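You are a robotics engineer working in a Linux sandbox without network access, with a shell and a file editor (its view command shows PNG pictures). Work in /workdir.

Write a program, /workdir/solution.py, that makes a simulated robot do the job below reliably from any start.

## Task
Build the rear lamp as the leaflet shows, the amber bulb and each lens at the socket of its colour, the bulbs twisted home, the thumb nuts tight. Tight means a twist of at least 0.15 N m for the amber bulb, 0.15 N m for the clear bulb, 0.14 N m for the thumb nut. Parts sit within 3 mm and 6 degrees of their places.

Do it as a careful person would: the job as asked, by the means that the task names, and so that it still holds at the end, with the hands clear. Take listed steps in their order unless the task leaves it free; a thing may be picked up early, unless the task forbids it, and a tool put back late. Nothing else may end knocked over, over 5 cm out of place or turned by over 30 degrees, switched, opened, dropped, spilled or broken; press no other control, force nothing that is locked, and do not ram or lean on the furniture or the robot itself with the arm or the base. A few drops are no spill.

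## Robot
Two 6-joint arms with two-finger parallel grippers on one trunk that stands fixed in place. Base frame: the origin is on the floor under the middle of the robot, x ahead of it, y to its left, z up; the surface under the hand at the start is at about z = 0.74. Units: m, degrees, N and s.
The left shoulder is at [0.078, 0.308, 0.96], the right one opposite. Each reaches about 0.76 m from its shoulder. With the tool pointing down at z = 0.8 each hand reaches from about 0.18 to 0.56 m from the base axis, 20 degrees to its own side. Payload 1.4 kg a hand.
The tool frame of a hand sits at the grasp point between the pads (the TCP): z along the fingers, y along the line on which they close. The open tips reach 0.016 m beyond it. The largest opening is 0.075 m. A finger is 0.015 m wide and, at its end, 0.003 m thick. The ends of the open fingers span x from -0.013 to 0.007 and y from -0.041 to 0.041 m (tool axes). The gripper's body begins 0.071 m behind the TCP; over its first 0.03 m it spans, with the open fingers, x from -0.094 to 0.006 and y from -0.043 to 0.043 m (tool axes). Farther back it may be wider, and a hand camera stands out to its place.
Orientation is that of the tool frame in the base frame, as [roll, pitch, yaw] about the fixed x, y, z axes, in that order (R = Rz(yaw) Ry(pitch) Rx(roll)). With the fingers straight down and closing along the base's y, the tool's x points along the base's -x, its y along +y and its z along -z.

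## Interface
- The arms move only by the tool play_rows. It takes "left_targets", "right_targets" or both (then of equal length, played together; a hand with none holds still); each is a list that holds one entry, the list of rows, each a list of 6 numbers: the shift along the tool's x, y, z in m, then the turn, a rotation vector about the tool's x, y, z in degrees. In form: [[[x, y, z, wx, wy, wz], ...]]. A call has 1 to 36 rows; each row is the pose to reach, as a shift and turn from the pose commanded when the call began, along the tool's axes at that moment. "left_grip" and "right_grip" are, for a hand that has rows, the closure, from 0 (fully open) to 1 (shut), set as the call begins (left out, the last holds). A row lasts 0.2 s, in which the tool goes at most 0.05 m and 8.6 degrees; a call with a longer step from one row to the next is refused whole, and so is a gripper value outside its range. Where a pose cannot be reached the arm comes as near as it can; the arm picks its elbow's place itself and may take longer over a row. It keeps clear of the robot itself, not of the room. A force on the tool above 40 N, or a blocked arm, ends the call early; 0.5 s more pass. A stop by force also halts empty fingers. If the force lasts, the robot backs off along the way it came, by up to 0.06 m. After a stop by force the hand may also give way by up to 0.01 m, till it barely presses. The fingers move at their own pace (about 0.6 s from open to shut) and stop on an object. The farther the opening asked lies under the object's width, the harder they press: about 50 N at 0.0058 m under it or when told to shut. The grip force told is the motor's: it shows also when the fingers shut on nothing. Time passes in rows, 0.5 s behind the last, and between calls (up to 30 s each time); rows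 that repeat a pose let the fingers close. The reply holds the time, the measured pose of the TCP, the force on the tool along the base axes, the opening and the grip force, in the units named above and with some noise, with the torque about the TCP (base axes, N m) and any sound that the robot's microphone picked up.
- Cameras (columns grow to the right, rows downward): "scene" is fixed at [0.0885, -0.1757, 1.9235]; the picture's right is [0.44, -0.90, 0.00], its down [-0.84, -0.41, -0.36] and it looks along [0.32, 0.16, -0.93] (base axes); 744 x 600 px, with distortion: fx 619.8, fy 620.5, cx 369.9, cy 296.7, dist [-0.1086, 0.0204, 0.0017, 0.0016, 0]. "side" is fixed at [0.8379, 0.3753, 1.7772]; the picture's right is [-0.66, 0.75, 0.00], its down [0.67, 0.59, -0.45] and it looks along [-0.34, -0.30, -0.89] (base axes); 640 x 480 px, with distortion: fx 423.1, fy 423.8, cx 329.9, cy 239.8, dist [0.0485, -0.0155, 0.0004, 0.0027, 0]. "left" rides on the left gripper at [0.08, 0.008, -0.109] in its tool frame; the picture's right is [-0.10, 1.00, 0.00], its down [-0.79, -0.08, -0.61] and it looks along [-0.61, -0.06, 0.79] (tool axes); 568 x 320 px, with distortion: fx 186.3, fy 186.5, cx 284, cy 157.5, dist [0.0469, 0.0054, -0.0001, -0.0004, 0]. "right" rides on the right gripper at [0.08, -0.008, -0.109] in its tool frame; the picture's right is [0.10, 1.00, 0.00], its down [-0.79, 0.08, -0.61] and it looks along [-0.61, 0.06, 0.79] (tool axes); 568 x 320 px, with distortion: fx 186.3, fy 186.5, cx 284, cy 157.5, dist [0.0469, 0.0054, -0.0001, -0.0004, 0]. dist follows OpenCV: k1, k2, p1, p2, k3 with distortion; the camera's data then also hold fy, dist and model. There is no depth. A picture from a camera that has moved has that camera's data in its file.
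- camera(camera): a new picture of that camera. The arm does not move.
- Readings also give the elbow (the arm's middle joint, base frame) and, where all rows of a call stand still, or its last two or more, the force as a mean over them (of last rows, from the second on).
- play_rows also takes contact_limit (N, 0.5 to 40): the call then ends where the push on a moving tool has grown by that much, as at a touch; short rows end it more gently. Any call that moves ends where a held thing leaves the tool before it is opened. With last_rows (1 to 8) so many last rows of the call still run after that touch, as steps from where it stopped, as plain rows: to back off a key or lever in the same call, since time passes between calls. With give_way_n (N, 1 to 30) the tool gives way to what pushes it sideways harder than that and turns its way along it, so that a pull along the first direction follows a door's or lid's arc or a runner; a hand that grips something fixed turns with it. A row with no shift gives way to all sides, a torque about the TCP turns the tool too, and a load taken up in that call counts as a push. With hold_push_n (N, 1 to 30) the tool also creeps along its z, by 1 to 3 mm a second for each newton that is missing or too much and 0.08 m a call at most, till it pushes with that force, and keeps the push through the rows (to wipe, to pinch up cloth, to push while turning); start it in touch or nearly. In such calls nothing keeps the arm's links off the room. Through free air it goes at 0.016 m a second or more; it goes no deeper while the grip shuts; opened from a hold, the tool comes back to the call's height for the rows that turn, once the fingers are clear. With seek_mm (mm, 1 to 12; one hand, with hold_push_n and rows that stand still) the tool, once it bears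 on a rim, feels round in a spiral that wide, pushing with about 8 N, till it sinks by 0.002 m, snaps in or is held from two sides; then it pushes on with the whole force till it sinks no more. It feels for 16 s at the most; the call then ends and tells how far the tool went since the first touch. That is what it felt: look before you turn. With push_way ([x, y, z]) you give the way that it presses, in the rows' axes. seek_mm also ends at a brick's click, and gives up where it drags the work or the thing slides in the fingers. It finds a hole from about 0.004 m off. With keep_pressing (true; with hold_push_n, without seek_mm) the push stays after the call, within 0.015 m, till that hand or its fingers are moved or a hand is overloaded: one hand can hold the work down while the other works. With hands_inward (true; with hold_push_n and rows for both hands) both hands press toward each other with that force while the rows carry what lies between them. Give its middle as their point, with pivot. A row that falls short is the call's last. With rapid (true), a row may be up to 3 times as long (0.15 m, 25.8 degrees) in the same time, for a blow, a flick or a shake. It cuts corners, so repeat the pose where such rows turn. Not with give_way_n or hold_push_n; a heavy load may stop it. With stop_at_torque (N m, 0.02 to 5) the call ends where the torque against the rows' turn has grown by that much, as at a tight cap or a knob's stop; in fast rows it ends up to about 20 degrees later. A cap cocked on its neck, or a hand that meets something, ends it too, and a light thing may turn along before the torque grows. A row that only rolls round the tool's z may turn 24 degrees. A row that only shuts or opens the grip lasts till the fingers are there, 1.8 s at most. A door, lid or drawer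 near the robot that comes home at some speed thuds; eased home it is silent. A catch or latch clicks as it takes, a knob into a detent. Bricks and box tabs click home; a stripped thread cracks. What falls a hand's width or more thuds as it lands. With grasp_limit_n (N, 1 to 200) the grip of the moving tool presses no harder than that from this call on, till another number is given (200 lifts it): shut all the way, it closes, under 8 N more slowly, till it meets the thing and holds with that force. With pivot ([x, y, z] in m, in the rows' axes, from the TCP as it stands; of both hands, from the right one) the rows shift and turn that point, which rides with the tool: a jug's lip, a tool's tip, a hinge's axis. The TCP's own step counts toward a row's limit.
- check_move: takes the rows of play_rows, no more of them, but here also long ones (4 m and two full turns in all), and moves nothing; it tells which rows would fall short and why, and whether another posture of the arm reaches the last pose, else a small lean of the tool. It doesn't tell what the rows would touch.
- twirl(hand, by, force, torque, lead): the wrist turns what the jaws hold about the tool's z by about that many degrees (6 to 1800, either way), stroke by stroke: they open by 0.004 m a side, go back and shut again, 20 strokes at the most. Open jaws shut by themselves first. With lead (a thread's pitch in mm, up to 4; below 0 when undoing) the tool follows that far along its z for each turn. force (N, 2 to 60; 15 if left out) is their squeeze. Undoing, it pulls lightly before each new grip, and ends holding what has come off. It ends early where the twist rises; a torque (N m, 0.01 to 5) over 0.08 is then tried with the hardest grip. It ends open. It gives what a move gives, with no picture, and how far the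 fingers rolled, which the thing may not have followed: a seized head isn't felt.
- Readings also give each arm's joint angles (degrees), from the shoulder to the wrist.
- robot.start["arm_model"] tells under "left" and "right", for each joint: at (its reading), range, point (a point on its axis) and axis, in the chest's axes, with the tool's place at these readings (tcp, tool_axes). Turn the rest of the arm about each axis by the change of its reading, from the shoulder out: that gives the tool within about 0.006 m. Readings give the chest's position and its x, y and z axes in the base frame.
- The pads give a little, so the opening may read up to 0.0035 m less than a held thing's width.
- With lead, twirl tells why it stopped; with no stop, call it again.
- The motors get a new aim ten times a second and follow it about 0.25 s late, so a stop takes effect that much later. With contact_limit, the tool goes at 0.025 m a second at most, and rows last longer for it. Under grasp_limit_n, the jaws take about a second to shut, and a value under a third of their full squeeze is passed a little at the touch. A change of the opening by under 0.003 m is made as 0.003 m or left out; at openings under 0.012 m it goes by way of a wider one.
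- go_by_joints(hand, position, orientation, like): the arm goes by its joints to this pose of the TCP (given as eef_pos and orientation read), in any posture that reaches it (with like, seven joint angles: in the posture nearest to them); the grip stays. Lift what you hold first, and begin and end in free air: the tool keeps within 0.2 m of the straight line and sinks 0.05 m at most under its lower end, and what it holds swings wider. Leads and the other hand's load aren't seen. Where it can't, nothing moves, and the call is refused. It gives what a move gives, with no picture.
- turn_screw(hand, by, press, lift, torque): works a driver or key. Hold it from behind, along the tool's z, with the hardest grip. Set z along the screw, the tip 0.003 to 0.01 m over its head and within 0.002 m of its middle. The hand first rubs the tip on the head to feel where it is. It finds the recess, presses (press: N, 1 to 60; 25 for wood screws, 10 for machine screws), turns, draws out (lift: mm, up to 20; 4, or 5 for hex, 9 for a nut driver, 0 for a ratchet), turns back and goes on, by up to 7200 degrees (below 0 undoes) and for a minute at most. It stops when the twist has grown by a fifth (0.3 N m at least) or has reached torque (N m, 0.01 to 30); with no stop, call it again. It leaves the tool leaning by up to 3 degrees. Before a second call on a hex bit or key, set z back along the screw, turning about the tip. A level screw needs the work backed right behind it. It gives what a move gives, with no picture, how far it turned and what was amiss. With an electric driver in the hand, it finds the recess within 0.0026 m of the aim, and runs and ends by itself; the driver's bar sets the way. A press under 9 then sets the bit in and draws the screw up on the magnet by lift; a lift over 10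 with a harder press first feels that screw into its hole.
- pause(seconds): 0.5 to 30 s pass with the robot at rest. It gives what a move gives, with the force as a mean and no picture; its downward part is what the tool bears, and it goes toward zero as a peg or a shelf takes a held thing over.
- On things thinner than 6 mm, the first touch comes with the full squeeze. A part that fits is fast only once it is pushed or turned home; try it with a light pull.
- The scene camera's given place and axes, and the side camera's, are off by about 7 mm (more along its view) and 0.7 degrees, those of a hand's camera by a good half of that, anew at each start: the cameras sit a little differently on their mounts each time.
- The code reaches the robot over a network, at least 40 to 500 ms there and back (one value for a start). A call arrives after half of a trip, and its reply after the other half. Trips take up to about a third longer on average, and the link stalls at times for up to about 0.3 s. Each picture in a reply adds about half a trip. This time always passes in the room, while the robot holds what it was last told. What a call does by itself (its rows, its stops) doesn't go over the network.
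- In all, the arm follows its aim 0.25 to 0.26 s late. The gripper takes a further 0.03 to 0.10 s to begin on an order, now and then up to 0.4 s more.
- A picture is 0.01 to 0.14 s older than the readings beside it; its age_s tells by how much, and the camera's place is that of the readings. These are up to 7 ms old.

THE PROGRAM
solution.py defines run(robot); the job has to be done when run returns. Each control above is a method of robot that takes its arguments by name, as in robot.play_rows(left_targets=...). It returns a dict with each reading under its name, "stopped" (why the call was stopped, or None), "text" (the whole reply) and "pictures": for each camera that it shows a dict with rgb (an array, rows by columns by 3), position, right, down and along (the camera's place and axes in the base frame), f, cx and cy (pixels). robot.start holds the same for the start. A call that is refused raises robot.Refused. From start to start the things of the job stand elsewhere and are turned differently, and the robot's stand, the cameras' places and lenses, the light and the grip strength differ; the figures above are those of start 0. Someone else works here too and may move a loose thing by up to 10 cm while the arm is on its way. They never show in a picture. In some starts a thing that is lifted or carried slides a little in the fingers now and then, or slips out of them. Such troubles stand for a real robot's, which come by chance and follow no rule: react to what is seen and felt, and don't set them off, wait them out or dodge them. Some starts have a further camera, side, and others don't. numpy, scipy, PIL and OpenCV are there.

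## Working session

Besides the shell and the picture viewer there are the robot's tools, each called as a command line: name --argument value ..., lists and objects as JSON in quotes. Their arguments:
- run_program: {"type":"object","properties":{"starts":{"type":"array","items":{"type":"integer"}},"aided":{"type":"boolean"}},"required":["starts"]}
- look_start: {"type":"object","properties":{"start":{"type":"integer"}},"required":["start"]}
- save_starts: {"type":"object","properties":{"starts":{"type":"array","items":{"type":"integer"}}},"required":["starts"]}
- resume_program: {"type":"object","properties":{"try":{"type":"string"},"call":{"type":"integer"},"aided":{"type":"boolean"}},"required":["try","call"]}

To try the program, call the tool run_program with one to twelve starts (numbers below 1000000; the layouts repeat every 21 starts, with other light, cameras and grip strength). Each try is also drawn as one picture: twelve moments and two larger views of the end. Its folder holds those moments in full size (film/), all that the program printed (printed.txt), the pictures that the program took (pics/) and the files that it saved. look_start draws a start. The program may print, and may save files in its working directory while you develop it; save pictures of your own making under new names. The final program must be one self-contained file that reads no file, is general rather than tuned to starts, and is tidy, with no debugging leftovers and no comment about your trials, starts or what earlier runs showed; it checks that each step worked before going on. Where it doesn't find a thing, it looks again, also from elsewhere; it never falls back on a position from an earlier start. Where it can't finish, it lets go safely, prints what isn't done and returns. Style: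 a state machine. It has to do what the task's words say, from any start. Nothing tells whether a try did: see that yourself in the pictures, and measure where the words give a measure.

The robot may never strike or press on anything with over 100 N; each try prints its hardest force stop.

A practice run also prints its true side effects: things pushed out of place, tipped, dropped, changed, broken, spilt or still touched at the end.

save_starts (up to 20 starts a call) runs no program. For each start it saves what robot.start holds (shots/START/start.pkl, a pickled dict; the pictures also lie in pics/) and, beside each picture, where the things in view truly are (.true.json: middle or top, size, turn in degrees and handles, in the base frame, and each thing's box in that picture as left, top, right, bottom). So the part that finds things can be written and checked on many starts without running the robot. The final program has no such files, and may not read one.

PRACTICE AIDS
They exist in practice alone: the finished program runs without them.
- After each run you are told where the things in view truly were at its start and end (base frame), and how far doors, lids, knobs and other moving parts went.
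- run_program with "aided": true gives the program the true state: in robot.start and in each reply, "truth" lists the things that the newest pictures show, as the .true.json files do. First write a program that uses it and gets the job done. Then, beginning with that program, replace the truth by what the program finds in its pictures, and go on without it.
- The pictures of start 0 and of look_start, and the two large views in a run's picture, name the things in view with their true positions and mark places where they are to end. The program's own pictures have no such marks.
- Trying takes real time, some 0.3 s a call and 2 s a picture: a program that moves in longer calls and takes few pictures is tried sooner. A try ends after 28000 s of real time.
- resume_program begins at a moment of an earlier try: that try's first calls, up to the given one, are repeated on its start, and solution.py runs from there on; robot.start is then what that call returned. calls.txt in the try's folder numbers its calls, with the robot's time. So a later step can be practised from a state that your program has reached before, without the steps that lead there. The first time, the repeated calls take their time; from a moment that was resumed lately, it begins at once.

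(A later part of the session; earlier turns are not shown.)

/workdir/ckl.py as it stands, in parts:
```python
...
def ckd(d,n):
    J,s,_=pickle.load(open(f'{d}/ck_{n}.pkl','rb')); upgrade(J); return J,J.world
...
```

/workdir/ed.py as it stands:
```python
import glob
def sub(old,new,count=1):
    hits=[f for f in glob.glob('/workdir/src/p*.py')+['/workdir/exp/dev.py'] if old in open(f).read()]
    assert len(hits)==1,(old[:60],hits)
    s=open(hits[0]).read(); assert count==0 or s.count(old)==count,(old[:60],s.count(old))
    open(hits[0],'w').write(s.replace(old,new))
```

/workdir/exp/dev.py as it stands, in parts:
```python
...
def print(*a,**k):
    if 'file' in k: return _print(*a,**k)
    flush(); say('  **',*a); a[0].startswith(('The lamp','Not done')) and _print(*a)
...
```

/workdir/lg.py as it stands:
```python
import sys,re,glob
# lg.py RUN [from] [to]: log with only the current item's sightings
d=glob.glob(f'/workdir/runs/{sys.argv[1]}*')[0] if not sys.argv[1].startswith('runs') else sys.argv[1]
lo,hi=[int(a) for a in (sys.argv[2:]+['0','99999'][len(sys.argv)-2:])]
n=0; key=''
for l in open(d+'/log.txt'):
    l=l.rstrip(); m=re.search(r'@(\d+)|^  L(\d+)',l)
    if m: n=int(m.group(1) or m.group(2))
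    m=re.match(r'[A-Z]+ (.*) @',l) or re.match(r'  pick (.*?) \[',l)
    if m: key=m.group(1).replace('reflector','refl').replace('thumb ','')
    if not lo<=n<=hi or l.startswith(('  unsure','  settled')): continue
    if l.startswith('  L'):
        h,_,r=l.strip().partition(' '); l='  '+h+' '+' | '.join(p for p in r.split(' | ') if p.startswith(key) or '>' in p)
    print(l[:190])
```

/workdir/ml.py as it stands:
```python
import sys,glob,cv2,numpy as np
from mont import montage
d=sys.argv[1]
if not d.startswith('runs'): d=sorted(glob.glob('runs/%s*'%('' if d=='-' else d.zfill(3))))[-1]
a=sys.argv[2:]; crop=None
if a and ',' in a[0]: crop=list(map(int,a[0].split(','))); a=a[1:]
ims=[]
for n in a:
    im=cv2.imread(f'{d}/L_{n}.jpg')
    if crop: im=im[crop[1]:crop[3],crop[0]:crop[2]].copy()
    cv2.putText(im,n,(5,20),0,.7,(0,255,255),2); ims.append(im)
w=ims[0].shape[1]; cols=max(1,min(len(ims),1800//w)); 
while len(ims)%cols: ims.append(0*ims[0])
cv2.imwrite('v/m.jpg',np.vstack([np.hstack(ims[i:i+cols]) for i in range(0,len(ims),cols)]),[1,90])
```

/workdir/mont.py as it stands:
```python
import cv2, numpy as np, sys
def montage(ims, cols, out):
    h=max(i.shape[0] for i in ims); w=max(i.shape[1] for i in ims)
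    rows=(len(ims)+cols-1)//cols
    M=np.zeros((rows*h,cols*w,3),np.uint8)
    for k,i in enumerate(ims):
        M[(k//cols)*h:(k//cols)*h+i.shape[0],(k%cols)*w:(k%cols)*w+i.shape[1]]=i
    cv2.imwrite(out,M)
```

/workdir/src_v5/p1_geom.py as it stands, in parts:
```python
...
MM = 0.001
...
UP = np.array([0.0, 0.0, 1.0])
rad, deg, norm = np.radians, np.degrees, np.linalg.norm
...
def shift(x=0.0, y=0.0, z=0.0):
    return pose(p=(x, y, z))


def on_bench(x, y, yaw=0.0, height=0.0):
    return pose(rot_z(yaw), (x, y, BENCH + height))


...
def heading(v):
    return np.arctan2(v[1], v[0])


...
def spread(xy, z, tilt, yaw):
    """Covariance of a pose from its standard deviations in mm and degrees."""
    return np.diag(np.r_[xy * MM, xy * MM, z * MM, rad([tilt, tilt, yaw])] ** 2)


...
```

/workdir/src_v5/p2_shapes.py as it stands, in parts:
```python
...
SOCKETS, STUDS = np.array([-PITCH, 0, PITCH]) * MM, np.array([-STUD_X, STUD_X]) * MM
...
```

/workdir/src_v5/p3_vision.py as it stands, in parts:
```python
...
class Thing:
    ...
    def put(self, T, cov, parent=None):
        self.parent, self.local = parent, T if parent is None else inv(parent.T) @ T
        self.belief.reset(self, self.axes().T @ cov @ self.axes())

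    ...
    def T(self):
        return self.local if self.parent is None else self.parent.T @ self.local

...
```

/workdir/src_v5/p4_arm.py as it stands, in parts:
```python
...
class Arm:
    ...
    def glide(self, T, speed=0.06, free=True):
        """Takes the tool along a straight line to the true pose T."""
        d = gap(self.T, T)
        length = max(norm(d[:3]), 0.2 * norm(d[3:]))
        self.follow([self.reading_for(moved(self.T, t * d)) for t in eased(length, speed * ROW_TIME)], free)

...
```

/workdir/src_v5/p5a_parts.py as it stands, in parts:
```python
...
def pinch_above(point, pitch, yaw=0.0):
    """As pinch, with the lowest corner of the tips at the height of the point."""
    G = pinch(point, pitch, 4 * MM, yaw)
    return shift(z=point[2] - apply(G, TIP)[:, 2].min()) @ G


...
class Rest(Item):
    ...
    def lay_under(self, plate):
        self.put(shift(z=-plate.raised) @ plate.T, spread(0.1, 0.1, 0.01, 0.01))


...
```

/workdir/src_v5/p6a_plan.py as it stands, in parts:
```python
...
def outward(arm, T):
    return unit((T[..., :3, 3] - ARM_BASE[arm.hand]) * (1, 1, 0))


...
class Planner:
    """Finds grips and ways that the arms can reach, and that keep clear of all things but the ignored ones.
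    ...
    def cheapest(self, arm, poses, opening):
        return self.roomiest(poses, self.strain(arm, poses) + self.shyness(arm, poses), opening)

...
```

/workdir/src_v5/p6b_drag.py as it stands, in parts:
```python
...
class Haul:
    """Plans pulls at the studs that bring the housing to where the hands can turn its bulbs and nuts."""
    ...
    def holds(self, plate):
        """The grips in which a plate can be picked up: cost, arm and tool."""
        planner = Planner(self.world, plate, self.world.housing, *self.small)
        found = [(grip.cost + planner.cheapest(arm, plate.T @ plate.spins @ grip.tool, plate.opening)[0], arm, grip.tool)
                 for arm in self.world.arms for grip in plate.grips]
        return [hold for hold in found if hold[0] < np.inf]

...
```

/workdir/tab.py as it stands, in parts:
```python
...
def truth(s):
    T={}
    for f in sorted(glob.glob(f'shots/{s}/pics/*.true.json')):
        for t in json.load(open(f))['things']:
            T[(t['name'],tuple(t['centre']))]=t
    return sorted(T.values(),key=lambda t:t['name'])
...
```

```bash
cd /workdir && awk '$1>=58 && $1<=79' runs/069_start5/trace.txt | cut -c1-170; cat src/p4_arm.py
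```

```text
58 l open go tcp [674.3 271.1 115. ] inH [260.  202.4 115.3] lag  w 0.0 35.6 [-1.5 -0.5 -1.2] 0.0
59 l travel go tcp [721.9 206.   63.6] inH [266.1 121.8  64. ] lag  w 0.0 36.1 [-9.1  1.1  1.4] -0.02
61 l picture picture tcp [725.1 205.3  67.1] inH [268.3 119.5  67.6] lag  w 0.0 36.0 [-9.8  1.6  0.5] 0.0
63 l glide draw_near tcp [723.7 205.2  27.1] inH [267.3 120.   27.6] lag  w 0.0 35.3 [0.8 0.8 1.4] -0.03
64 l glide draw_near tcp [688.2 218.9  32.6] inH [244.4 150.5  32.9] lag  w 0.0 35.8 [ 8.9 -2.5 -2.8] 0.06
65 l glide draw_near tcp [694.9 220.1  28.8] inH [250.7 147.9  29.2] lag  w 0.0 36.1 [-7.5  0.4  1.8] -0.09
66 l glide rise tcp [695.8 220.5  77.7] inH [251.5 147.9  78.1] lag  w 0.0 36.1 [ 0.6 -0.8 -2.5] -0.06
67 l open go tcp [695.2 220.3  77.2] inH [250.9 148.1  77.6] lag  w 74.4 0.0 [-2.4  0.   0.2] 0.01
68 l travel go tcp [658.5 277.4 117. ] inH [250.  216.  117.2] lag  w 74.4 0.1 [ 6.6 -1.3 -0.8] -0.04
70 l open go tcp [656.5 278.1 116.4] inH [248.8 216.8 116.6] lag  w 0.0 35.6 [ 0.2  0.  -0.5] -0.01
71 l travel go tcp [704.8 210.7  66.6] inH [254.1 133.9  67. ] lag  w 0.0 35.4 [-10.2   1.    1.1] -0.01
73 l glide draw_near tcp [704.6 210.8  27.7] inH [254.1 134.1  28.1] lag  w 0.0 35.6 [-5.8  2.4  1.7] 0.03
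74 l glide draw_near tcp [672.6 230.   32.9] inH [237.2 167.3  33.3] lag  w 0.0 36.0 [ 8.8 -2.2 -2.4] 0.09
75 l glide draw_near tcp [677.7 229.8  29.9] inH [241.4 164.4  30.3] lag  w 0.0 35.0 [-8.   0.5  2.3] -0.06
76 l glide rise tcp [678.1 229.7  78.2] inH [241.5 164.1  78.5] lag  w 0.0 35.6 [ 0.1 -0.1 -3.3] -0.05
77 l open go tcp [677.9 229.7  78. ] inH [241.4 164.3  78.4] lag  w 75.0 0.0 [-0.6  0.7 -0.8] 0.01
78 l travel go tcp [645.9 283.8 117.6] inH [242.8 227.2 117.8] lag  w 75.0 0.0 [ 7.5  0.5 -0.5] -0.06
# ---------------------------------------------------------------- an arm

# The errors of an arm: zeros and gains of its joints, their sag, its foot, its camera's mount, and a rest that drifts.
ZERO, GAIN, SAG, FOOT, MOUNT, DRIFT = (slice(*ends) for ends in itertools.pairwise((0, 6, 12, 15, 21, 27, 33)))
DRIFT_VARIANCE = np.diag(spread(0.6, 0.6, 0.1, 0.1))
MID_POSTURE = rad([0, 35, 95, 50, 0, 0])
BACKLASH = rad([0.12, 0.08, 0.04, 0.03, 0.06, 0.08])
PARTING_SPEED = rad(6)
ROWS, ROW_TIME = 36, 0.2


class Trouble(Exception):
    """Something is not as expected; the robot has to step back and look again."""


def overhang(q):
    """How far the hand stands out from the shoulder, the elbow and the wrist."""
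    links = np.sin(np.cumsum(q[..., 1:4], -1) - (0, ELBOW_BEND, 0)) * (UPPER_ARM, FOREARM, 0.2)
    return np.cumsum(links[..., ::-1], -1)[..., ::-1]


def eased(length, step):
    """Fractions of a way that start and end gently and advance by step at most."""
    n = 1
    while True:
        pace = np.minimum(np.minimum(np.arange(1, n + 1), np.arange(n, 0, -1)) / 3, 1)
        if pace.sum() * step >= length:
            return np.cumsum(pace) / pace.sum()
        n += 1


class Arm:
    """Joint readings q, the true tool pose T that they stand for, and moves that allow for the joints' friction."""

    def __init__(self, robot, hand, belief):
        self.robot, self.hand, self.belief = robot, hand, belief
        self.errors, self.play_taken = np.zeros(DRIFT.stop), np.zeros(6)
        self.q, self.held, self.held_width = None, None, 0.0
        self.read(robot.start)
        self.aim, self.aim_known = self.q.copy(), False
        self.mount = inv(forward(hand, self.q)[0]) @ View(robot.start["pictures"][hand]).told
        self.drag_scale = np.ones((2, 6))
        self.seen_at = self.q.copy()
        belief.reset(self, self.prior())

    def prior(self):
        sigma = np.r_[rad([1, 1, 1, 4, 4, 4]), [0.006] * 6, rad([0.8] * 3), [7 * MM] * 3, rad([0.3, 0.3, 0.01]),
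                      [3 * MM] * 3, rad([0.4] * 3), np.sqrt(DRIFT_VARIANCE)]
        # The wrong zeros turn the hand, but leave its tip near its place.
        mix, T = np.eye(len(sigma)), forward(self.hand, MID_POSTURE)[0]
        for j, dq in enumerate(np.eye(6) * 1e-5):
            mix[FOOT, j][:3] = -gap(T, forward(self.hand, MID_POSTURE + dq)[0])[:3] / 1e-5
        return mix @ np.diag(sigma ** 2) @ mix.T

    # The model of the arm

    def slip(self, q, errors):
        """True joint angles less their readings."""
        d = errors[ZERO] + errors[GAIN] * (q - MID_POSTURE)
        d[..., 1:4] += errors[SAG] * (overhang(q) - overhang(MID_POSTURE))
        return d

    def foot(self, errors):
        home = pose(p=ARM_BASE[self.hand])
        return moved(home, errors[FOOT]) @ inv(home)

    def tool(self, errors):
        q = self.q - self.play_taken + self.slip(self.q, errors)
        return moved(self.foot(errors) @ forward(self.hand, q)[0], errors[DRIFT])

    def tool_at(self, q):
        true = forward(self.hand, q + self.slip(q, self.errors))[0]
        return moved(self.foot(self.errors) @ true, self.errors[DRIFT])

    def camera(self, errors):
        return self.tool(errors) @ moved(self.mount, errors[MOUNT])

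    def reading_for(self, T):
        q = inverse(self.hand, inv(self.foot(self.errors)) @ moved(T, -self.errors[DRIFT]))
        return q - self.slip(q - self.slip(q, self.errors), self.errors)

    def jacobian(self, model):
        T = model(self.errors)
        return np.array([gap(T, model(self.errors + d)) for d in np.eye(len(self.errors)) * 1e-6]).T / 1e-6

    def blocks(self):
        return [(self, self.jacobian(self.tool))]

    def nudge(self, d):
        self.errors = self.errors + d
        self.T = self.tool(self.errors)

    # Readings

    def read(self, reply):
        hand = self.hand
        turn = Rotation.from_euler("xyz", reply[f"{hand}_orientation"], degrees=True).as_matrix()
        j, flip = reply[f"{hand}_joint angles"], -SIDE[hand]
        told = rad([flip * j[0], j[1], j[3], j[4], flip * (j[5] - 90), flip * j[6]])
        self.set_joints(self.refined(told, pose(turn, reply[f"{hand}_eef_pos"]), rad(0.4)))
        self.width, self.squeeze = reply[f"{hand}_grip_width"], reply[f"{hand}_gripper_force"]
        self.force, self.moment = np.array(reply[f"{hand}_contact_force"]), np.array(reply[f"{hand}_moment"])

    def refined(self, q, T, most):
        """The joint angles for a pose as read, unless they are far from the rougher angles q."""
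        fine = inverse(self.hand, T)
        return fine if np.abs(fine - q).max() < most else q

    def set_joints(self, q):
        if self.q is not None:
            self.play_taken = np.clip(self.play_taken + q - self.q, -BACKLASH, BACKLASH)
        self.q = q
        self.T = self.tool(self.errors)

    def picture(self):
        for _ in range(3):
            view = View(self.robot.camera(camera=self.hand)["pictures"][self.hand])
            told = view.told @ inv(self.mount)
            if norm(gap(forward(self.hand, self.q)[0], told)[:3]) < 2.5 * MM:
                self.set_joints(self.refined(self.q, told, rad(1)))
                break
            self.read(self.robot.pause(seconds=1))
        keep = np.ones(len(self.errors))
        keep[DRIFT] = np.exp(-norm((self.q - self.seen_at) * (1, 1, 1, 0.5, 0.5, 0.3)) / rad(40))
        self.belief.fade(self, keep, np.r_[np.zeros(DRIFT.start), DRIFT_VARIANCE])
        self.nudge(self.errors * (keep - 1))
        self.seen_at = self.q.copy()
        view.T = self.camera(self.errors)
        return view

    def bulk(self):
        """Sets of points that each span one piece of the arm."""
        joints, around = forward(self.hand, self.q)[1], box((-55, 55), (-55, 55), (-55, 55))
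        return ([np.vstack([a + around, b + around]) for a, b in itertools.pairwise(joints)]
                + [apply(self.T, box((-125, 15), (-85, 85), (-190, 40))),
                   apply(self.T, box((0, 110), (-30, 30), (-140, -90)))])

    # Moves

    def drag(self, q, way):
        """How far the aim must lead joints that turn the given way."""
        load = np.abs(overhang(q))
        size = rad([0.3, 0.3 + 2.6 * load[0], 0.4 + 1.3 * load[1], 0.7, 0.65, 0.6])
        return way * size * np.where(way > 0, *self.drag_scale)

    def play(self, aims, grip=None, **options):
        """Plays rows of joint aims."""
        self.resync()
        aims = np.clip(aims, JOINT_LOW - rad(2), JOINT_HIGH + rad(2))
        poses = [forward(self.hand, self.aim)[0]]
        for q in aims:
            d = gap(poses[-1], forward(self.hand, q)[0])
            n = int(max(norm(d[:3]) / 0.048, norm(d[3:]) / rad(8.3))) + 1
            poses += [moved(poses[-1], d * k / n) for k in range(1, n + 1)]
        if grip is not None:
            options[f"{self.hand}_grip"] = float(np.clip(1 - grip / OPENING, 0, 1))
        for first in range(0, len(poses) - 1, ROWS):
            steps = [inv(poses[first]) @ T for T in poses[first + 1:first + 1 + ROWS]]
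            rows = [[*map(float, D[:3, 3]), *map(float, deg(rotvec(D[:3, :3])))] for D in steps]
            reply = self.robot.play_rows(**{f"{self.hand}_targets": [rows]}, **options)
            self.read(reply)
            if reply["stopped"] or "out of reach" in reply["text"]:
                self.aim_known = False
            if reply["stopped"]:
                raise Trouble(f"the {self.hand} arm stopped: {reply['stopped']}")
            if self.held and self.width < self.held_width / 2:
                raise Trouble(f"the {self.held.name} slipped out")
        self.aim = aims[-1]

    def resync(self):
        """Makes the aim known again, after a call that changed it by itself."""
        if not self.aim_known:
            T = forward(self.hand, self.q)[0]
            angles = Rotation.from_matrix(T[:3, :3]).as_euler("xyz", degrees=True)
            self.aim, self.aim_known = self.q.copy(), True
            self.read(self.robot.go_by_joints(hand=self.hand, position=T[:3, 3].tolist(), orientation=angles.tolist()))

    def paced(self, path):
        """Adds rows where the true joints part quickly from their readings, which they do only at a slow pace."""
        if np.isnan(path).any():
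            raise Trouble(f"the {self.hand} arm cannot reach that far")
        path = np.vstack([self.q, path])
        apart = np.nan_to_num(inverse(self.hand, np.array([self.tool_at(q) for q in path])) - path)
        counts = np.abs(np.diff(apart, axis=0)).max(1) // (PARTING_SPEED * ROW_TIME) + 1
        return [a + (b - a) * (k + 1) / n for a, b, n in zip(path, path[1:], counts) for k in range(int(n))]

    def follow(self, path, free=True):
        """Takes the joints through the given readings, leading each by its friction, which free moves measure."""
        self.resync()
        aims, at, way = [], self.q.copy(), np.zeros(6)
        for q in self.paced(path):
            turning = np.abs(q - at) > rad(0.08) + BACKLASH
            way = np.where(turning, np.sign(q - at), way)
            at = np.where(turning, q, at)
            aims.append(np.where(way == 0, self.aim, q + self.drag(q, way)))
        self.play(aims)
        if free and self.aim_known:
            size = (self.aim - self.q) / self.drag(self.q, np.where(way == 0, 1, way))
            for j in np.nonzero(way)[0]:
                self.drag_scale[int(way[j] < 0), j] *= 1 + 0.3 * np.clip(size[j] - 1, -0.5, 0.5)

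    def travel(self, stops, speed):
        """Goes through joint space by way of the readings stops."""
        path = []
        for start, goal in itertools.pairwise([self.q, *stops]):
            samples = [forward(self.hand, start + t * (goal - start))[0] for t in np.linspace(0, 1, 13)]
            steps = np.array([gap(A, B) for A, B in itertools.pairwise(samples)])
            length = 12 * np.maximum(norm(steps[:, :3], axis=1), 0.3 * norm(steps[:, 3:], axis=1)).max()
            path += [start + t * (goal - start) for t in eased(length, speed * ROW_TIME)]
        self.follow(path)

    def glide(self, T, speed=0.06, free=True):
        """Takes the tool along a straight line to the true pose T."""
        d = gap(self.T, T)
        length = max(norm(d[:3]), 0.2 * norm(d[3:]))
        self.follow([self.reading_for(moved(self.T, t * d)) for t in eased(length, speed * ROW_TIME)], free)

    def settle(self, T, across, up=np.inf):
        """Comes down to T again and again in the same way, each time allowing for what it missed by before."""
        allowance = np.zeros(3)
        for gain in (0, 0.5, 0.4, 0.3, 0.3):
            miss = gap(T, self.T)[:3]
            if norm(miss[:2]) < across and abs(miss[2]) < up:
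                break
            allowance -= gain * np.clip(miss, -5 * MM, 5 * MM)
            goal, above = (self.reading_for(shift(*allowance + UP * z) @ T) for z in (0, 8 * MM))
            if np.isnan([goal, above]).any():
                break
            way = np.where(goal > above, 1, -1)
            run_up = np.maximum(np.abs(goal - above), rad([0.5, 0, 0.5, 0.8, 0.8, 0.8])) * way
            lead = self.drag(goal, way)
            self.play([goal - run_up - lead] * 3 + [goal + lead - t * run_up for t in (1, 0.7, 0.4, 0.15, 0)])

    def sink(self, height):
        """Goes on straight down to a height, with the leads that the joints have."""
        way = [shift(z=t * (height - self.T[2, 3])) @ self.T for t in eased(abs(height - self.T[2, 3]), 5 * MM)]
        path = self.reading_for(np.array(way)) - self.reading_for(self.T) + self.q
        self.play(np.array(self.paced(path)) + self.aim - self.q)

    def open(self, width):
        self.held = None
        for _ in range(3):
            self.play([self.q], grip=width)
            if abs(self.width - width) < 4 * MM:
                break

    def shut(self, force):
        for _ in range(4):
            before = self.width
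            self.play([self.q], grip=0, grasp_limit_n=force)
            if self.squeeze > 0.3 * force and abs(self.width - before) < 0.7 * MM:
                break


class FixedCamera:
    """A camera in the room, whose true place is a little off its given one."""

    def __init__(self, robot, name, belief):
        self.robot, self.name, self.errors = robot, name, np.zeros(6)
        self.told = View(robot.start["pictures"][name]).told
        belief.reset(self, spread(7, 10, 0.7, 0.7))

    def camera(self, errors):
        return moved(self.told, errors)

    def jacobian(self, model):
        return np.eye(6)

    def nudge(self, d):
        self.errors = self.errors + d

    def picture(self):
        view = View(self.robot.camera(camera=self.name)["pictures"][self.name])
        view.T = self.camera(self.errors)
        return view
```

```bash
cd /workdir && cat src/p2_shapes.py | sed -n 130,214p; python3 -c "
import tab
for s in range(21):
    t=tab.truth(s)
    o=[]
    for u in t:
        if 'seal' in u['name'] or 'bezel' in u['name'] or 'rest' in u['name']: o.append((u['name'][-5:],[round(x,3) for x in u['centre'][:2]],round(u['yaw'])))
    print(s,o)
"
```

```text
    return Lathe([(33, 0), (33, 3), (29, 3.1), (27, 27), (24, 28), (23, 32), (17, 35), (6, 38)], tone)


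def bulb_shape(tone):
    return Lathe([(7.5, 0), (7.5, 18), (7.7, 21), (9.6, 27), (12.2, 32.5), (13, 37), (12.3, 41.2), (10.2, 45),
                  (7, 48), (3, 49.7)], tone, seen_from=19, clear=True)


HOUSING = Slab(306, 80, 25, 30, DARK, openings(22, None), fillet=3)
SOCKET = Lathe([(11, 0), (11, 26.5)], bore=[(7.7, 0), (7.7, 26.5)],
               rings=[(11.1, 26.5, BRIGHT, False), (7.5, 26.5, BRIGHT, True)])
STUD = Lathe([(3, 33), (3, 47.5), (2, 49)], BRIGHT)
GLAND = Slab(16, 14, 2, 20)
BOWL = [(15, 0), (22, 22.9), (27, 23), (27, 32)]
BORE = [(11.5, 0), (15, 1), (22, 23), (23.5, 32)]
RIM = [(24.4, 31.3, ANY, True), (26.9, 31.3, SHINY, False)]
REFLECTOR = Lathe(BOWL, bore=BORE, rings=RIM + [(11.2, 1, DARK, True), (13.4, 2, DARK, False)])
REFLECTOR_WALL = Lathe(BOWL, ANY, clear=True)
SEAL = Slab(306, 80, 25, 2, BLUE, openings(27.2, BLUE, 7, BLUE))
BEZEL = Slab(306, 80, 25, 6, ANY, openings(30.2, ANY, 4), seen_at=4.5)
LENS = {"amber": lens_shape(WARM), "red": lens_shape(WARM), "clear": lens_shape(ANY)}
BULB = {"amber": bulb_shape(WARM), "clear": bulb_shape(ANY)}
# A chrome cap mirrors the bench at its sides, and shows mostly by a grey stripe along its middle.
BULB_CAP = {"amber": [Lathe([(7.5, 0), (7.5, 17.5)], ANY, rings=[(7, 18, BRIGHT, False)])],
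            "clear": [Lathe([(7.5, 0), (7.5, 17.5)], ANY, rings=[(7, 18, ANY, False)], clear=True)]
                     + [Lathe([(5, 2), (5, 17)], GREY)] * 2}
NUT = Lathe([(7.8, 0), (7.8, 2.95), (9.7, 3), (9.7, 13), (8.5, 14)], DARK)
# What shows reliably of these shapes in the lamp, and once the seal is on.
FITTED = {REFLECTOR: Lathe(BOWL, bore=BORE, rings=[(24.4, 31.3, BRIGHT, True), (27, 31.3, SHINY, False)])}
SEALED = {HOUSING: Slab(306, 80, 25, 30, DARK, fillet=3, covered=True),
          REFLECTOR: Lathe(BOWL, rings=[(27, 31.3, BLUE, True)]),
          SEAL: Slab(306, 80, 25, 2, BLUE),
          BEZEL: Slab(306, 80, 25, 6, ANY, seen_at=4.5)}
BULB_BLOCK = Slab(170, 40, 4, 16, WARM, [(x, 8.5, DARK) for x in (-55, 0, 55)])
REFLECTOR_BLOCK = Slab(236, 50, 6, 8, WARM)
PEG = Lathe([(11, 8), (11, 14)])
REST_SPINE, REST_BAR = Slab(244, 30, 1, 8), Slab(9, 88, 1, 17)
LEAFLET_FOOT, LEAFLET_SHEET = Slab(4, 440, 1, 2), Slab(315, 440, 1, 2)

# A finger, level by level from its tip: z, the x of its sloping back, and its thickness (mm).
FINGER = np.array([(16, -7, 2.2), (8, -13, 3.8), (0, -19, 6), (-10, -28, 8.5), (-20, -38, 11), (-30, -47, 14.5),
                   (-40, -57, 18.5), (-50, -72, 24), (-58, -94, 28), (-71, -94, 28)]) * MM
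FINGER_FRONT = 6.5 * MM
TIP = np.array([(FINGER_FRONT, 0, FINGER[0, 0]), (FINGER[0, 1], 0, FINGER[0, 0])])


def finger_corners(width, sign):
    return np.array([[(x, sign * (width / 2 + t), z) for x in (FINGER_FRONT, back) for t in (0, thick)]
                     for z, back, thick in FINGER])


@functools.cache
def gripper_cloud(millimetres):
    """Points on fingers, body and camera in the tool frame, at an opening."""
    camera = pose(rot_y(-np.arctan2(0.61, 0.79)), (0.08, 0, -0.109))
    points = [box((-94, 6), (-45, 45), (-101, -71), 15), box((-74, -14), (-30, 30), (-170, -110), 20),
              apply(camera, box((-10, 10), (-26, 26), (-21, 0), 11)), box((0, 60), (-10, 10), (-135, -120), 20)]
    for z in np.r_[16:-12:-4, -12:-72:-10] * MM:
        back, thick = (np.interp(-z, -FINGER[:, 0], FINGER[:, k]) for k in (1, 2))
        xs = np.linspace(back, FINGER_FRONT, 4 if z > -0.02 else 7)
        points.append([(x, sign * (millimetres * MM / 2 + t), z) for x in xs for t in (0, thick) for sign in (1, -1)])
    return np.vstack(points)


class Fingers:
    """The outline that the open fingers show to their own camera, in the tool frame: up the outer edge, over the
    tip and down the inner edge, as x, distance from the pad's face and z (mm)."""
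    CORNERS = np.array([(6.5, 15.1, -30), (6.5, 7.5, -12), (6.5, 5.1, 1.1), (6.5, 2.8, 14), (5.2, 3.2, 16.5),
                        (6.9, 0, 14.1), (-3.3, 0, 14.7), (-13, 0.5, 8), (-28, 1.1, -10), (-47, 2.6, -30)]) * MM
    clear = True

    def __init__(self):
        found = []
        for sign in (1, -1):
            for i, (a, b) in enumerate(itertools.pairwise((self.CORNERS + (0, OPENING / 2, 0)) * (1, sign, 1))):
                n = int(np.ceil(norm(b - a) / (2 * MM)))
                out = (1, 0, 1) if i == 4 else (0, sign if i < 4 else -sign, 0)
                points = a + np.outer((np.arange(n) + 0.5) / n, b - a)
                found.append(edge_set(points, np.tile((b - a) / n, (n, 1)), np.tile(out, (n, 1)), DARK))
        self.outline = np.vstack(found)

    def edges(self, eye):
        return self.outline


0 [(' seal', [0.65, 0.306], -89), ('bezel', [0.584, -0.371], -100)]
1 [(' seal', [0.738, 0.273], -112), ('bezel', [0.691, -0.392], -90)]
2 [(' seal', [0.73, 0.322], -63), ('bezel', [0.696, -0.328], -97)]
3 [(' seal', [0.573, 0.302], -93), ('bezel', [0.555, -0.369], -93)]
4 [(' seal', [0.674, 0.225], -88), ('bezel', [0.711, -0.487], -107)]
5 [(' seal', [0.771, 0.267], -116), ('bezel', [0.665, -0.382], -85)]
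6 [(' seal', [0.692, 0.356], -78), ('bezel', [0.644, -0.377], -88)]
7 [(' seal', [0.707, 0.415], -95), ('bezel', [0.688, -0.196], -88)]
8 [(' seal', [0.585, 0.369], -85), ('bezel', [0.605, -0.386], -92)]
9 [(' seal', [0.71, 0.34], -96), ('bezel', [0.73, -0.377], -94)]
10 [(' seal', [0.605, 0.237], -103), ('bezel', [0.573, -0.462], -91)]
11 [(' seal', [0.698, 0.437], -93), ('bezel', [0.673, -0.275], -91)]
12 [(' seal', [0.696, 0.322], -98), ('bezel', [0.706, -0.386], -97)]
13 [(' seal', [0.592, 0.439], -91), ('bezel', [0.665, -0.278], -111)]
14 [(' seal', [0.697, 0.346], -63), ('bezel', [0.668, -0.385], -87)]
15 [(' seal', [0.668, 0.393], -102), ('bezel', [0.671, -0.201], -94)]
16 [(' seal', [0.669, 0.328], -92), ('bezel', [0.701, -0.388], -96)]
17 [(' seal', [0.595, 0.324], -84), ('bezel', [0.591, -0.367], -99)]
18 [(' seal', [0.668, 0.44], -92), ('bezel', [0.68, -0.281], -76)]
19 [(' seal', [0.712, 0.371], -85), ('bezel', [0.696, -0.381], -91)]
20 [(' seal', [0.679, 0.323], -92), ('bezel', [0.686, -0.306], -85)]
```

```bash
cd /workdir && cat ckl.py && cat > t34.py <<'E'
from ckl import *
for n in (57,69,79):
    J=ckd('runs/069_start5',n); J=J[0] if isinstance(J,tuple) else J
    w=J.world; plate=w.seal
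    print(n,plate.T[:3,3]*1e3,deg(heading(plate.T[:3,0])))
    planner=Planner(w,plate,lenient=True)
    def tool(arm,x,pitch):
        hole = plate.T @ shift(x, 0, -5 * MM)
        return pinch_above(hole[:3, 3] - outward(arm, hole) * 8 * MM, pitch, heading(outward(arm, hole)))
    for x in SOCKETS:
        print('  ',round(x*1e3),[(p,round(float(planner.cheapest(w.arms[0],tool(w.arms[0],x,p)[None],0)[0]),1)) for p in range(36,70,3)])
T0=plate.T.copy()
for yaw in (-90,-105,-116,-130):
    o=[]
    for x in (0.77,0.76,0.75,0.74,0.73,0.72,0.71):
        plate.put(on_bench(x,0.27,rad(yaw),0.017),spread(1,1,1,1)); w.rests[plate].lay_under(plate)
        h=Haul(w).holds(plate); o.append(round(min([c for c,_,_ in h]+[99]),1))
    print(yaw,o)
E
python3 t34.py
```

```text
import pickle,sys,types,glob
src=''.join(open(f).read() for f in sorted(glob.glob('/workdir/src/p*.py')))
sol=types.ModuleType('sol'); sys.modules['sol']=sol; exec(compile(src,'src','exec'),sol.__dict__); globals().update({k:v for k,v in sol.__dict__.items() if k[0]!='_'})
np.set_printoptions(precision=1,suppress=True,linewidth=200)
def ck(run,n):
    J,s,_=pickle.load(open(glob.glob(f'/workdir/runs/{run:03d}_*')[0]+f'/ck_{n}.pkl','rb')); return J,J.world

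import json,re,os
def rdir(run,start): return glob.glob(f'/workdir/runs/{run:03d}_start{start}')[0]
def cks(d): return sorted(int(re.search(r'ck_(\d+)',f).group(1)) for f in glob.glob(d+'/ck_*.pkl'))
def ckd(d,n):
    J,s,_=pickle.load(open(f'{d}/ck_{n}.pkl','rb')); upgrade(J); return J,J.world
class FakeRobot:
    def __init__(s,pic,hand): s.pic,s.hand=pic,hand
    def camera(s,camera): return {'pictures':{camera:s.pic}}
def picture(d,n):
    cams=[int(l.split()[0]) for l in open(d+'/calls.txt') if l.strip().endswith('camera')]
    fs=sorted((f for f in glob.glob(d+'/pics/*.png') if not os.path.basename(f).startswith('000')),key=lambda f:int(os.path.basename(f).split('_')[0]))
    f=fs[cams.index(n)-len(cams)]; p=json.load(open(f[:-4]+'.json')); p['rgb']=cv2.imread(f)[...,::-1]
    return p,os.path.basename(f)[:-4].split('_')[1]
def replay(d,n,k=None,width=None):
    """world at the checkpoint k (default: the last one before n), with picture n"""
    J,w=ckd(d,k if k is not None else max(c for c in cks(d) if c<n)); p,hand=picture(d,n); arm=w.arms[HANDS.index(hand)]
    arm.robot=FakeRobot(p,hand); arm.set_joints(inverse(hand,View(p).told@inv(arm.mount)))
    if width: arm.width=width
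    return J,w,arm,w.picture(arm)
def draw(view,sets,k=3,crop=None):
    im=cv2.resize((255*(view.rgb[...,::-1]/255.)**0.75).astype(np.uint8),None,fx=k,fy=k,interpolation=cv2.INTER_CUBIC)
    for pts,col in sets:
        for u in pts: cv2.circle(im,tuple(np.round((u+0.5)*k-0.5).astype(int)),1,col,-1)
    return im if crop is None else im[crop[1]*k:crop[3]*k,crop[0]*k:crop[2]*k]
def hits(w,view,thing,T):
    own=w.housing.fitted if thing is w.housing else []
    c=Contour(view,thing.features(),T,[p for t in w.things(thing,*own) for p in t.placed()]); m,f=c.match(view,2.)
    return c,m,f

_d=open('/workdir/exp/dev.py').read(); exec(_d[_d.index('def upgrade'):_d.index('def load(')])
57 [773.6 267.9 757.1] 63.92298478125242
   -74 [(36, inf), (39, inf), (42, inf), (45, inf), (48, 4.3), (51, 3.4), (54, inf), (57, inf), (60, inf), (63, inf), (66, inf), (69, inf)]
   0 [(36, inf), (39, inf), (42, inf), (45, inf), (48, inf), (51, inf), (54, inf), (57, 6.8), (60, inf), (63, inf), (66, inf), (69, inf)]
   74 [(36, inf), (39, inf), (42, inf), (45, inf), (48, inf), (51, inf), (54, inf), (57, inf), (60, inf), (63, inf), (66, inf), (69, inf)]
69 [761.  271.8 757.1] 57.96628441719648
   -74 [(36, inf), (39, inf), (42, inf), (45, 1.6), (48, 1.7), (51, 3.1), (54, 6.8), (57, inf), (60, inf), (63, inf), (66, inf), (69, inf)]
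   0 [(36, inf), (39, inf), (42, inf), (45, inf), (48, inf), (51, inf), (54, 4.9), (57, inf), (60, inf), (63, inf), (66, inf), (69, inf)]
   74 [(36, inf), (39, inf), (42, inf), (45, inf), (48, inf), (51, inf), (54, inf), (57, inf), (60, inf), (63, inf), (66, inf), (69, inf)]
79 [749.7 276.4 757.2] 51.49543727131222
   -74 [(36, inf), (39, 2.6), (42, 1.2), (45, 1.0), (48, 1.7), (51, 3.1), (54, 4.6), (57, inf), (60, inf), (63, inf), (66, inf), (69, inf)]
   0 [(36, inf), (39, inf), (42, inf), (45, inf), (48, inf), (51, 3.7), (54, inf), (57, inf), (60, inf), (63, inf), (66, inf), (69, inf)]
   74 [(36, inf), (39, inf), (42, inf), (45, inf), (48, inf), (51, inf), (54, inf), (57, inf), (60, inf), (63, inf), (66, inf), (69, inf)]
-90 [99, np.float64(10.1), np.float64(8.9), np.float64(7.2), np.float64(5.5), np.float64(4.6), np.float64(3.7)]
-105 [99, 99, np.float64(8.5), np.float64(6.8), np.float64(5.0), np.float64(4.0), np.float64(3.6)]
-116 [99, 99, 99, np.float64(7.0), np.float64(5.1), np.float64(4.1), np.float64(3.6)]
-130 [99, 99, 99, np.float64(9.1), np.float64(6.4), np.float64(5.2), np.float64(4.2)]
```

```bash
cd /workdir && python3 - <<'E'
from ed import sub
sub("""            if not (holds or plate.fallen) and plate.moves < 2:
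""","""            if min((hold[0] for hold in holds), default=np.inf) > 7.5 + plate.moves and plate.moves < 6 and not plate.fallen:
""")
sub("""        costs = [planner.cheapest(way[0], tool(*way)[None], 0)[0] for way in ways]
""","""        costs = [planner.cheapest(way[0], tool(*way)[None], 0)[0] + 4 * (way[1] != 0) for way in ways]
""")
sub("""        for distance in (45 * MM, 35 * MM):
            arm.glide(shift(*back * distance) @ tool(*way), 0.03, free=False)
""","""        for offset in (50 * back - 4 * UP, 40 * back):
            arm.glide(shift(*offset * MM) @ tool(*way), 0.03, free=False)
""")
E
python3 lg.py runs/069_start15 | cut -c1-330 | head -75
```

```text
START  @0 t0
CALIBRATE  @6 t12
  survey scene [ 346. -528.  670.] leaflet  | housing e[13,-18,0] | seal e[10,-13,0] | bezel e[15,-15,0] | reflector block  | bulb block  | red lens e[12,-9,0] | amber lens e[14,-3,0] | clea
  L10 housing 0.94/240e[7,-7,0]
  L12 housing 0.94/368e[4,-7,0]
  L14 seal 0.99/456e[4,-2,0]
  L16 seal 0.99/395e[4,-2,0]
  L20 housing 0.89/285e[2,-3,0]
  L22 housing 0.91/310e[3,-3,0]
  L24 bezel 0.84/398e[2,-2,0]
  L26 bezel 0.83/330e[2,-2,0]
  survey scene [ 336. -510.  682.] leaflet  | housing e[2,-5,0] | seal e[3,-1,0] | bezel e[2,-2,0] | reflector block  | bulb block  | red lens e[1,5,0] | amber lens e[2,12,0] | clear lens e[
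SURVEY  @28 t59
  survey scene [ 336. -510.  682.] leaflet  | housing e[2,-5,0] | seal e[3,-1,0] | bezel e[2,-2,0] | reflector block  | bulb block  | red lens e[1,5,0] | amber lens e[2,12,0] | clear lens e[
  survey side [ 336. -510.  682.] leaflet  | housing e[2,-5,0] | seal e[3,-1,0] | bezel e[2,-2,0] | reflector block  | bulb block  | red lens e[1,5,0] | amber lens e[2,12,0] | clear lens e[2
  survey left [ 336. -510.  682.] leaflet  | housing e[2,-5,0] | seal e[3,-1,0] | bezel e[2,-2,0] | reflector block e[0,-3,-3] | bulb block e[1,1,0] | red lens e[1,5,0] | amber lens e[2,12,0
INSPECT housing @34 t64
  L36 housing 0.95/243e[2,-5,0]
INSPECT reflector @36 t68
  L38 refl 0.67~0.67/149e[0,-3,0]
INSPECT red lens @38 t70
  L42 red lens 0.87~0.87/119e[4,-4,0]
INSPECT thumb nut @42 t85
  L44 nut 1.00/31e[3,-4,0] | nut 1.00/35e[2,-4,0]
INSPECT clear lens @44 t87
  L46 clear lens 0.72~0.73/121e[4,-3,0]
INSPECT amber lens @46 t90
  L48 amber lens 0.81>0.81/134e[3,-1,0]
INSPECT bezel @48 t92
  L50 bezel 0.82~0.84/328e[2,1,0]
INSPECT amber bulb @50 t94
  L54 amber bulb 0.81>0.85/58e[-1,2,0]t0/3 | clear bulb 0.67>0.75/98e[-1,1,0]t82/82
INSPECT reflector @54 t108
  L56 refl? 0.26>0.63/58e[-60,3,-4]t62/0
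  L58 refl? 0.16>0.63/74e[-60,3,-4]t62/0
  L60 refl 0.24>0.73/55e[-57,-4,1]t62/63
INSPECT reflector @60 t132
  L62 refl? 0.56/71e[-58,-4,1]t62/63 | refl 0.43>0.52/231e[2,4,0]t62/59
INSPECT seal @62 t138
  L64 seal 0.98/490e[0,3,0]
HAUL reflector @64 t143
  pull 0.138 [-95.3 -55. ]
  L69 
  shut 5.3 22.4 z56
INSPECT housing @77 t172
  L81 housing 0.92/283e[0,2,0]
HAUL reflector @81 t183
FETCH reflector @81 t183
  pick reflector [488.  445.9 759.6] left cost 2.5 lean 41 pitch 20 -> [415.1 145.5 751. ]
  L84 refl? 0.17/187e[-57,-4,1]t62/63 | refl 0.49>0.59/256e[0,2,0]t62/62
  L86 refl? 0.16/198e[-57,-4,1]t62/63 | refl 0.53~0.54/220e[-1,2,0]t62/62
  shut 52.6 55.2 z36
  L91 refl 0.58~0.59/264e[-2,3,1]t61/58
FIT reflector @91 t203
  L94 refl 0.58~0.59/267e[1,3,1]t3/2
  L96 refl 0.46>0.66/266e[1,3,-4]t2/3
  release reflector off [-0.2  2.3 -0.2] tilt 0.7 F [-0.3 -0.3  1.8]
CHECK reflector @105 t233
  seated 0.63 d1.4 [-0.4  0.2  0.4] t1
  astray 0.79 d8.3 [ 1.9  4.5 -5.2] t5
  L108 refl? 0.63>0.79/200e[0,2,0]
  seated 0.73 d1.1 [-0.1  0.1  0.6] t1
  astray 0.73 d2.3 [ 0.  -0.7  1.8] t0
  L110 refl 0.73~0.73/233e[0,1,1]
FETCH reflector @110 t241
  pick reflector [660.6  46.1 756. ] left cost 3.2 lean 45 pitch 45 -> [526. 190. 740.]
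  L113 refl 0.54~0.52/199e[2,2,1]
  L115 refl 0.50~0.52/194e[2,2,1]
  shut 51.5 54.9 z39
  L120 refl 0.77/97e[2,1,3]
  L122 refl 0.70/96e[1,3,-2]t1/1
  release reflector off [ 0.   0.  -1.6] tilt 0.3 F [-0.2 -0.4  2.9]
  L126 refl 0.49~0.49/215e[1,2,0]
FETCH reflector @126 t269
  pick reflector [526.9 188.5 755.9] left cost 1.8 lean 10 pitch 10 -> [421.8  71.9 751.4]
```

```bash
cd /workdir && python3 ml.py runs/069_start15 54 56 60 62 && python3 - <<'E'
import cv2
im=cv2.imread('/workdir/v/m.jpg'); h=im.shape[0]//4
import numpy as np
ims=[cv2.resize(im[i*h:(i+1)*h],None,fx=.7,fy=.7) for i in range(4)]
cv2.imwrite('/workdir/v/m.jpg',np.vstack([np.hstack(ims[:2]),np.hstack(ims[2:])]))
import glob
f=sorted(glob.glob('/workdir/runs/069_start15/pics/*scene.png')); print(f)
s=cv2.imread(f[1]); cv2.imwrite('/workdir/v/s.jpg',cv2.resize(s[0:330,0:400],None,fx=3,fy=3,interpolation=cv2.INTER_CUBIC))
E
python3 lg.py runs/069_start15 126 400 | cut -c1-200 | sed -n 12,60p
```

```text
['/workdir/runs/069_start15/pics/000_scene.png', '/workdir/runs/069_start15/pics/008_scene.png', '/workdir/runs/069_start15/pics/036_scene.png', '/workdir/runs/069_start15/pics/037_scene.png']
CHECK reflector @147 t308
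  seated 0.57 d1.3 [ 0.   0.7 -0. ] t1
  astray 0.79 d9.3 [ 3.5  4.5 -5.6] t5
  L150 refl? 0.57>0.79/195e[-1,2,0]
  seated 0.67 d1.0 [0.  0.2 0.7] t1
  astray 0.69 d3.1 [ 0.6 -1.2  2.5] t1
  L152 refl 0.67~0.69/229e[0,3,1]
FETCH reflector @152 t313
  pick reflector [428.9 437.9 761.2] left cost 5.3 lean 8 pitch 55 -> [426.  546.7 743.1]
  L155 refl 0.37>0.70/88e[-82,-153,1]t62/68
FETCH reflector @156 t330
  pick amber bulb [431.3 379.  768.7] left cost 2.0 lean 41 pitch 40 -> [443.4 567.4 747.7]
  L159 amber bulb 0.93/56e[-1,3,-1]t0/2
  L161 amber bulb 0.88/62e[0,3,-1]t0/2
  shut 24.1 27.5 z48
  L167 amber bulb 0.95/43e[-1,3,0]t1/1
  L170 amber bulb 0.69/45e[-1,3,-1]t82/81
  release amber bulb off [ 0.3  0.  -0. ] tilt 0.3 F [-1.5  0.7  3.6]
  L174 amber bulb 0.78~0.79/78e[-2,5,0]t81/82
FETCH reflector @174 t368
  pick reflector [429.8 425.6 760.7] left cost 6.2 lean 8 pitch 60 -> [506.  253.3 743.1]
  L177 refl 0.59>0.69/90e[-82,-152,1]t62/67
  L179 refl 0.62~0.65/70e[-83,-152,0]t62/67
  shut 0.0 42.3 z35
  ** fetch: the grip on the reflector is 0 mm wide
RECOVER reflector @183 t398
SURVEY reflector @185 t401
INSPECT reflector @185 t401
  L188 refl 0.62>0.66/72e[-91,-153,17]t62/65
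FETCH reflector @188 t404
  pick reflector [421.7 425.2 777.3] left cost 5.0 lean 28 pitch 55 -> [506.  253.3 743.1]
  L191 refl 0.43>0.65/72e[-88,-160,17]t62/69
FETCH reflector @192 t426
  pick reflector [424.9 417.7 777.1] left cost 6.6 lean 28 pitch 60 -> [506.  253.3 743.1]
  L194 refl 0.54>0.74/82e[-82,-155,0]t62/69
FETCH reflector @195 t440
  pick reflector [431.4 422.6 760.3] left cost 10.0 lean 9 pitch 60 -> [506.  253.3 743.1]
  L197 refl 0.63~0.71/68e[-81,-155,0]t62/69
  L199 refl 0.60~0.63/67e[-83,-155,0]t62/69
  shut 0.0 42.5 z37
  ** fetch: the grip on the reflector is 0 mm wide
RECOVER reflector @202 t464
SURVEY reflector @204 t467
INSPECT reflector @204 t467
  L207 refl 0.62>0.74/89e[-81,-160,0]t62/72
FETCH reflector @207 t472
  pick reflector [432.  418.3 760.4] left cost 12.2 lean 7 pitch 65 -> [526.  175.8 753.3]
  L210 refl 0.63>0.72/93e[-90,-157,17]t62/68
FETCH reflector @211 t493
```

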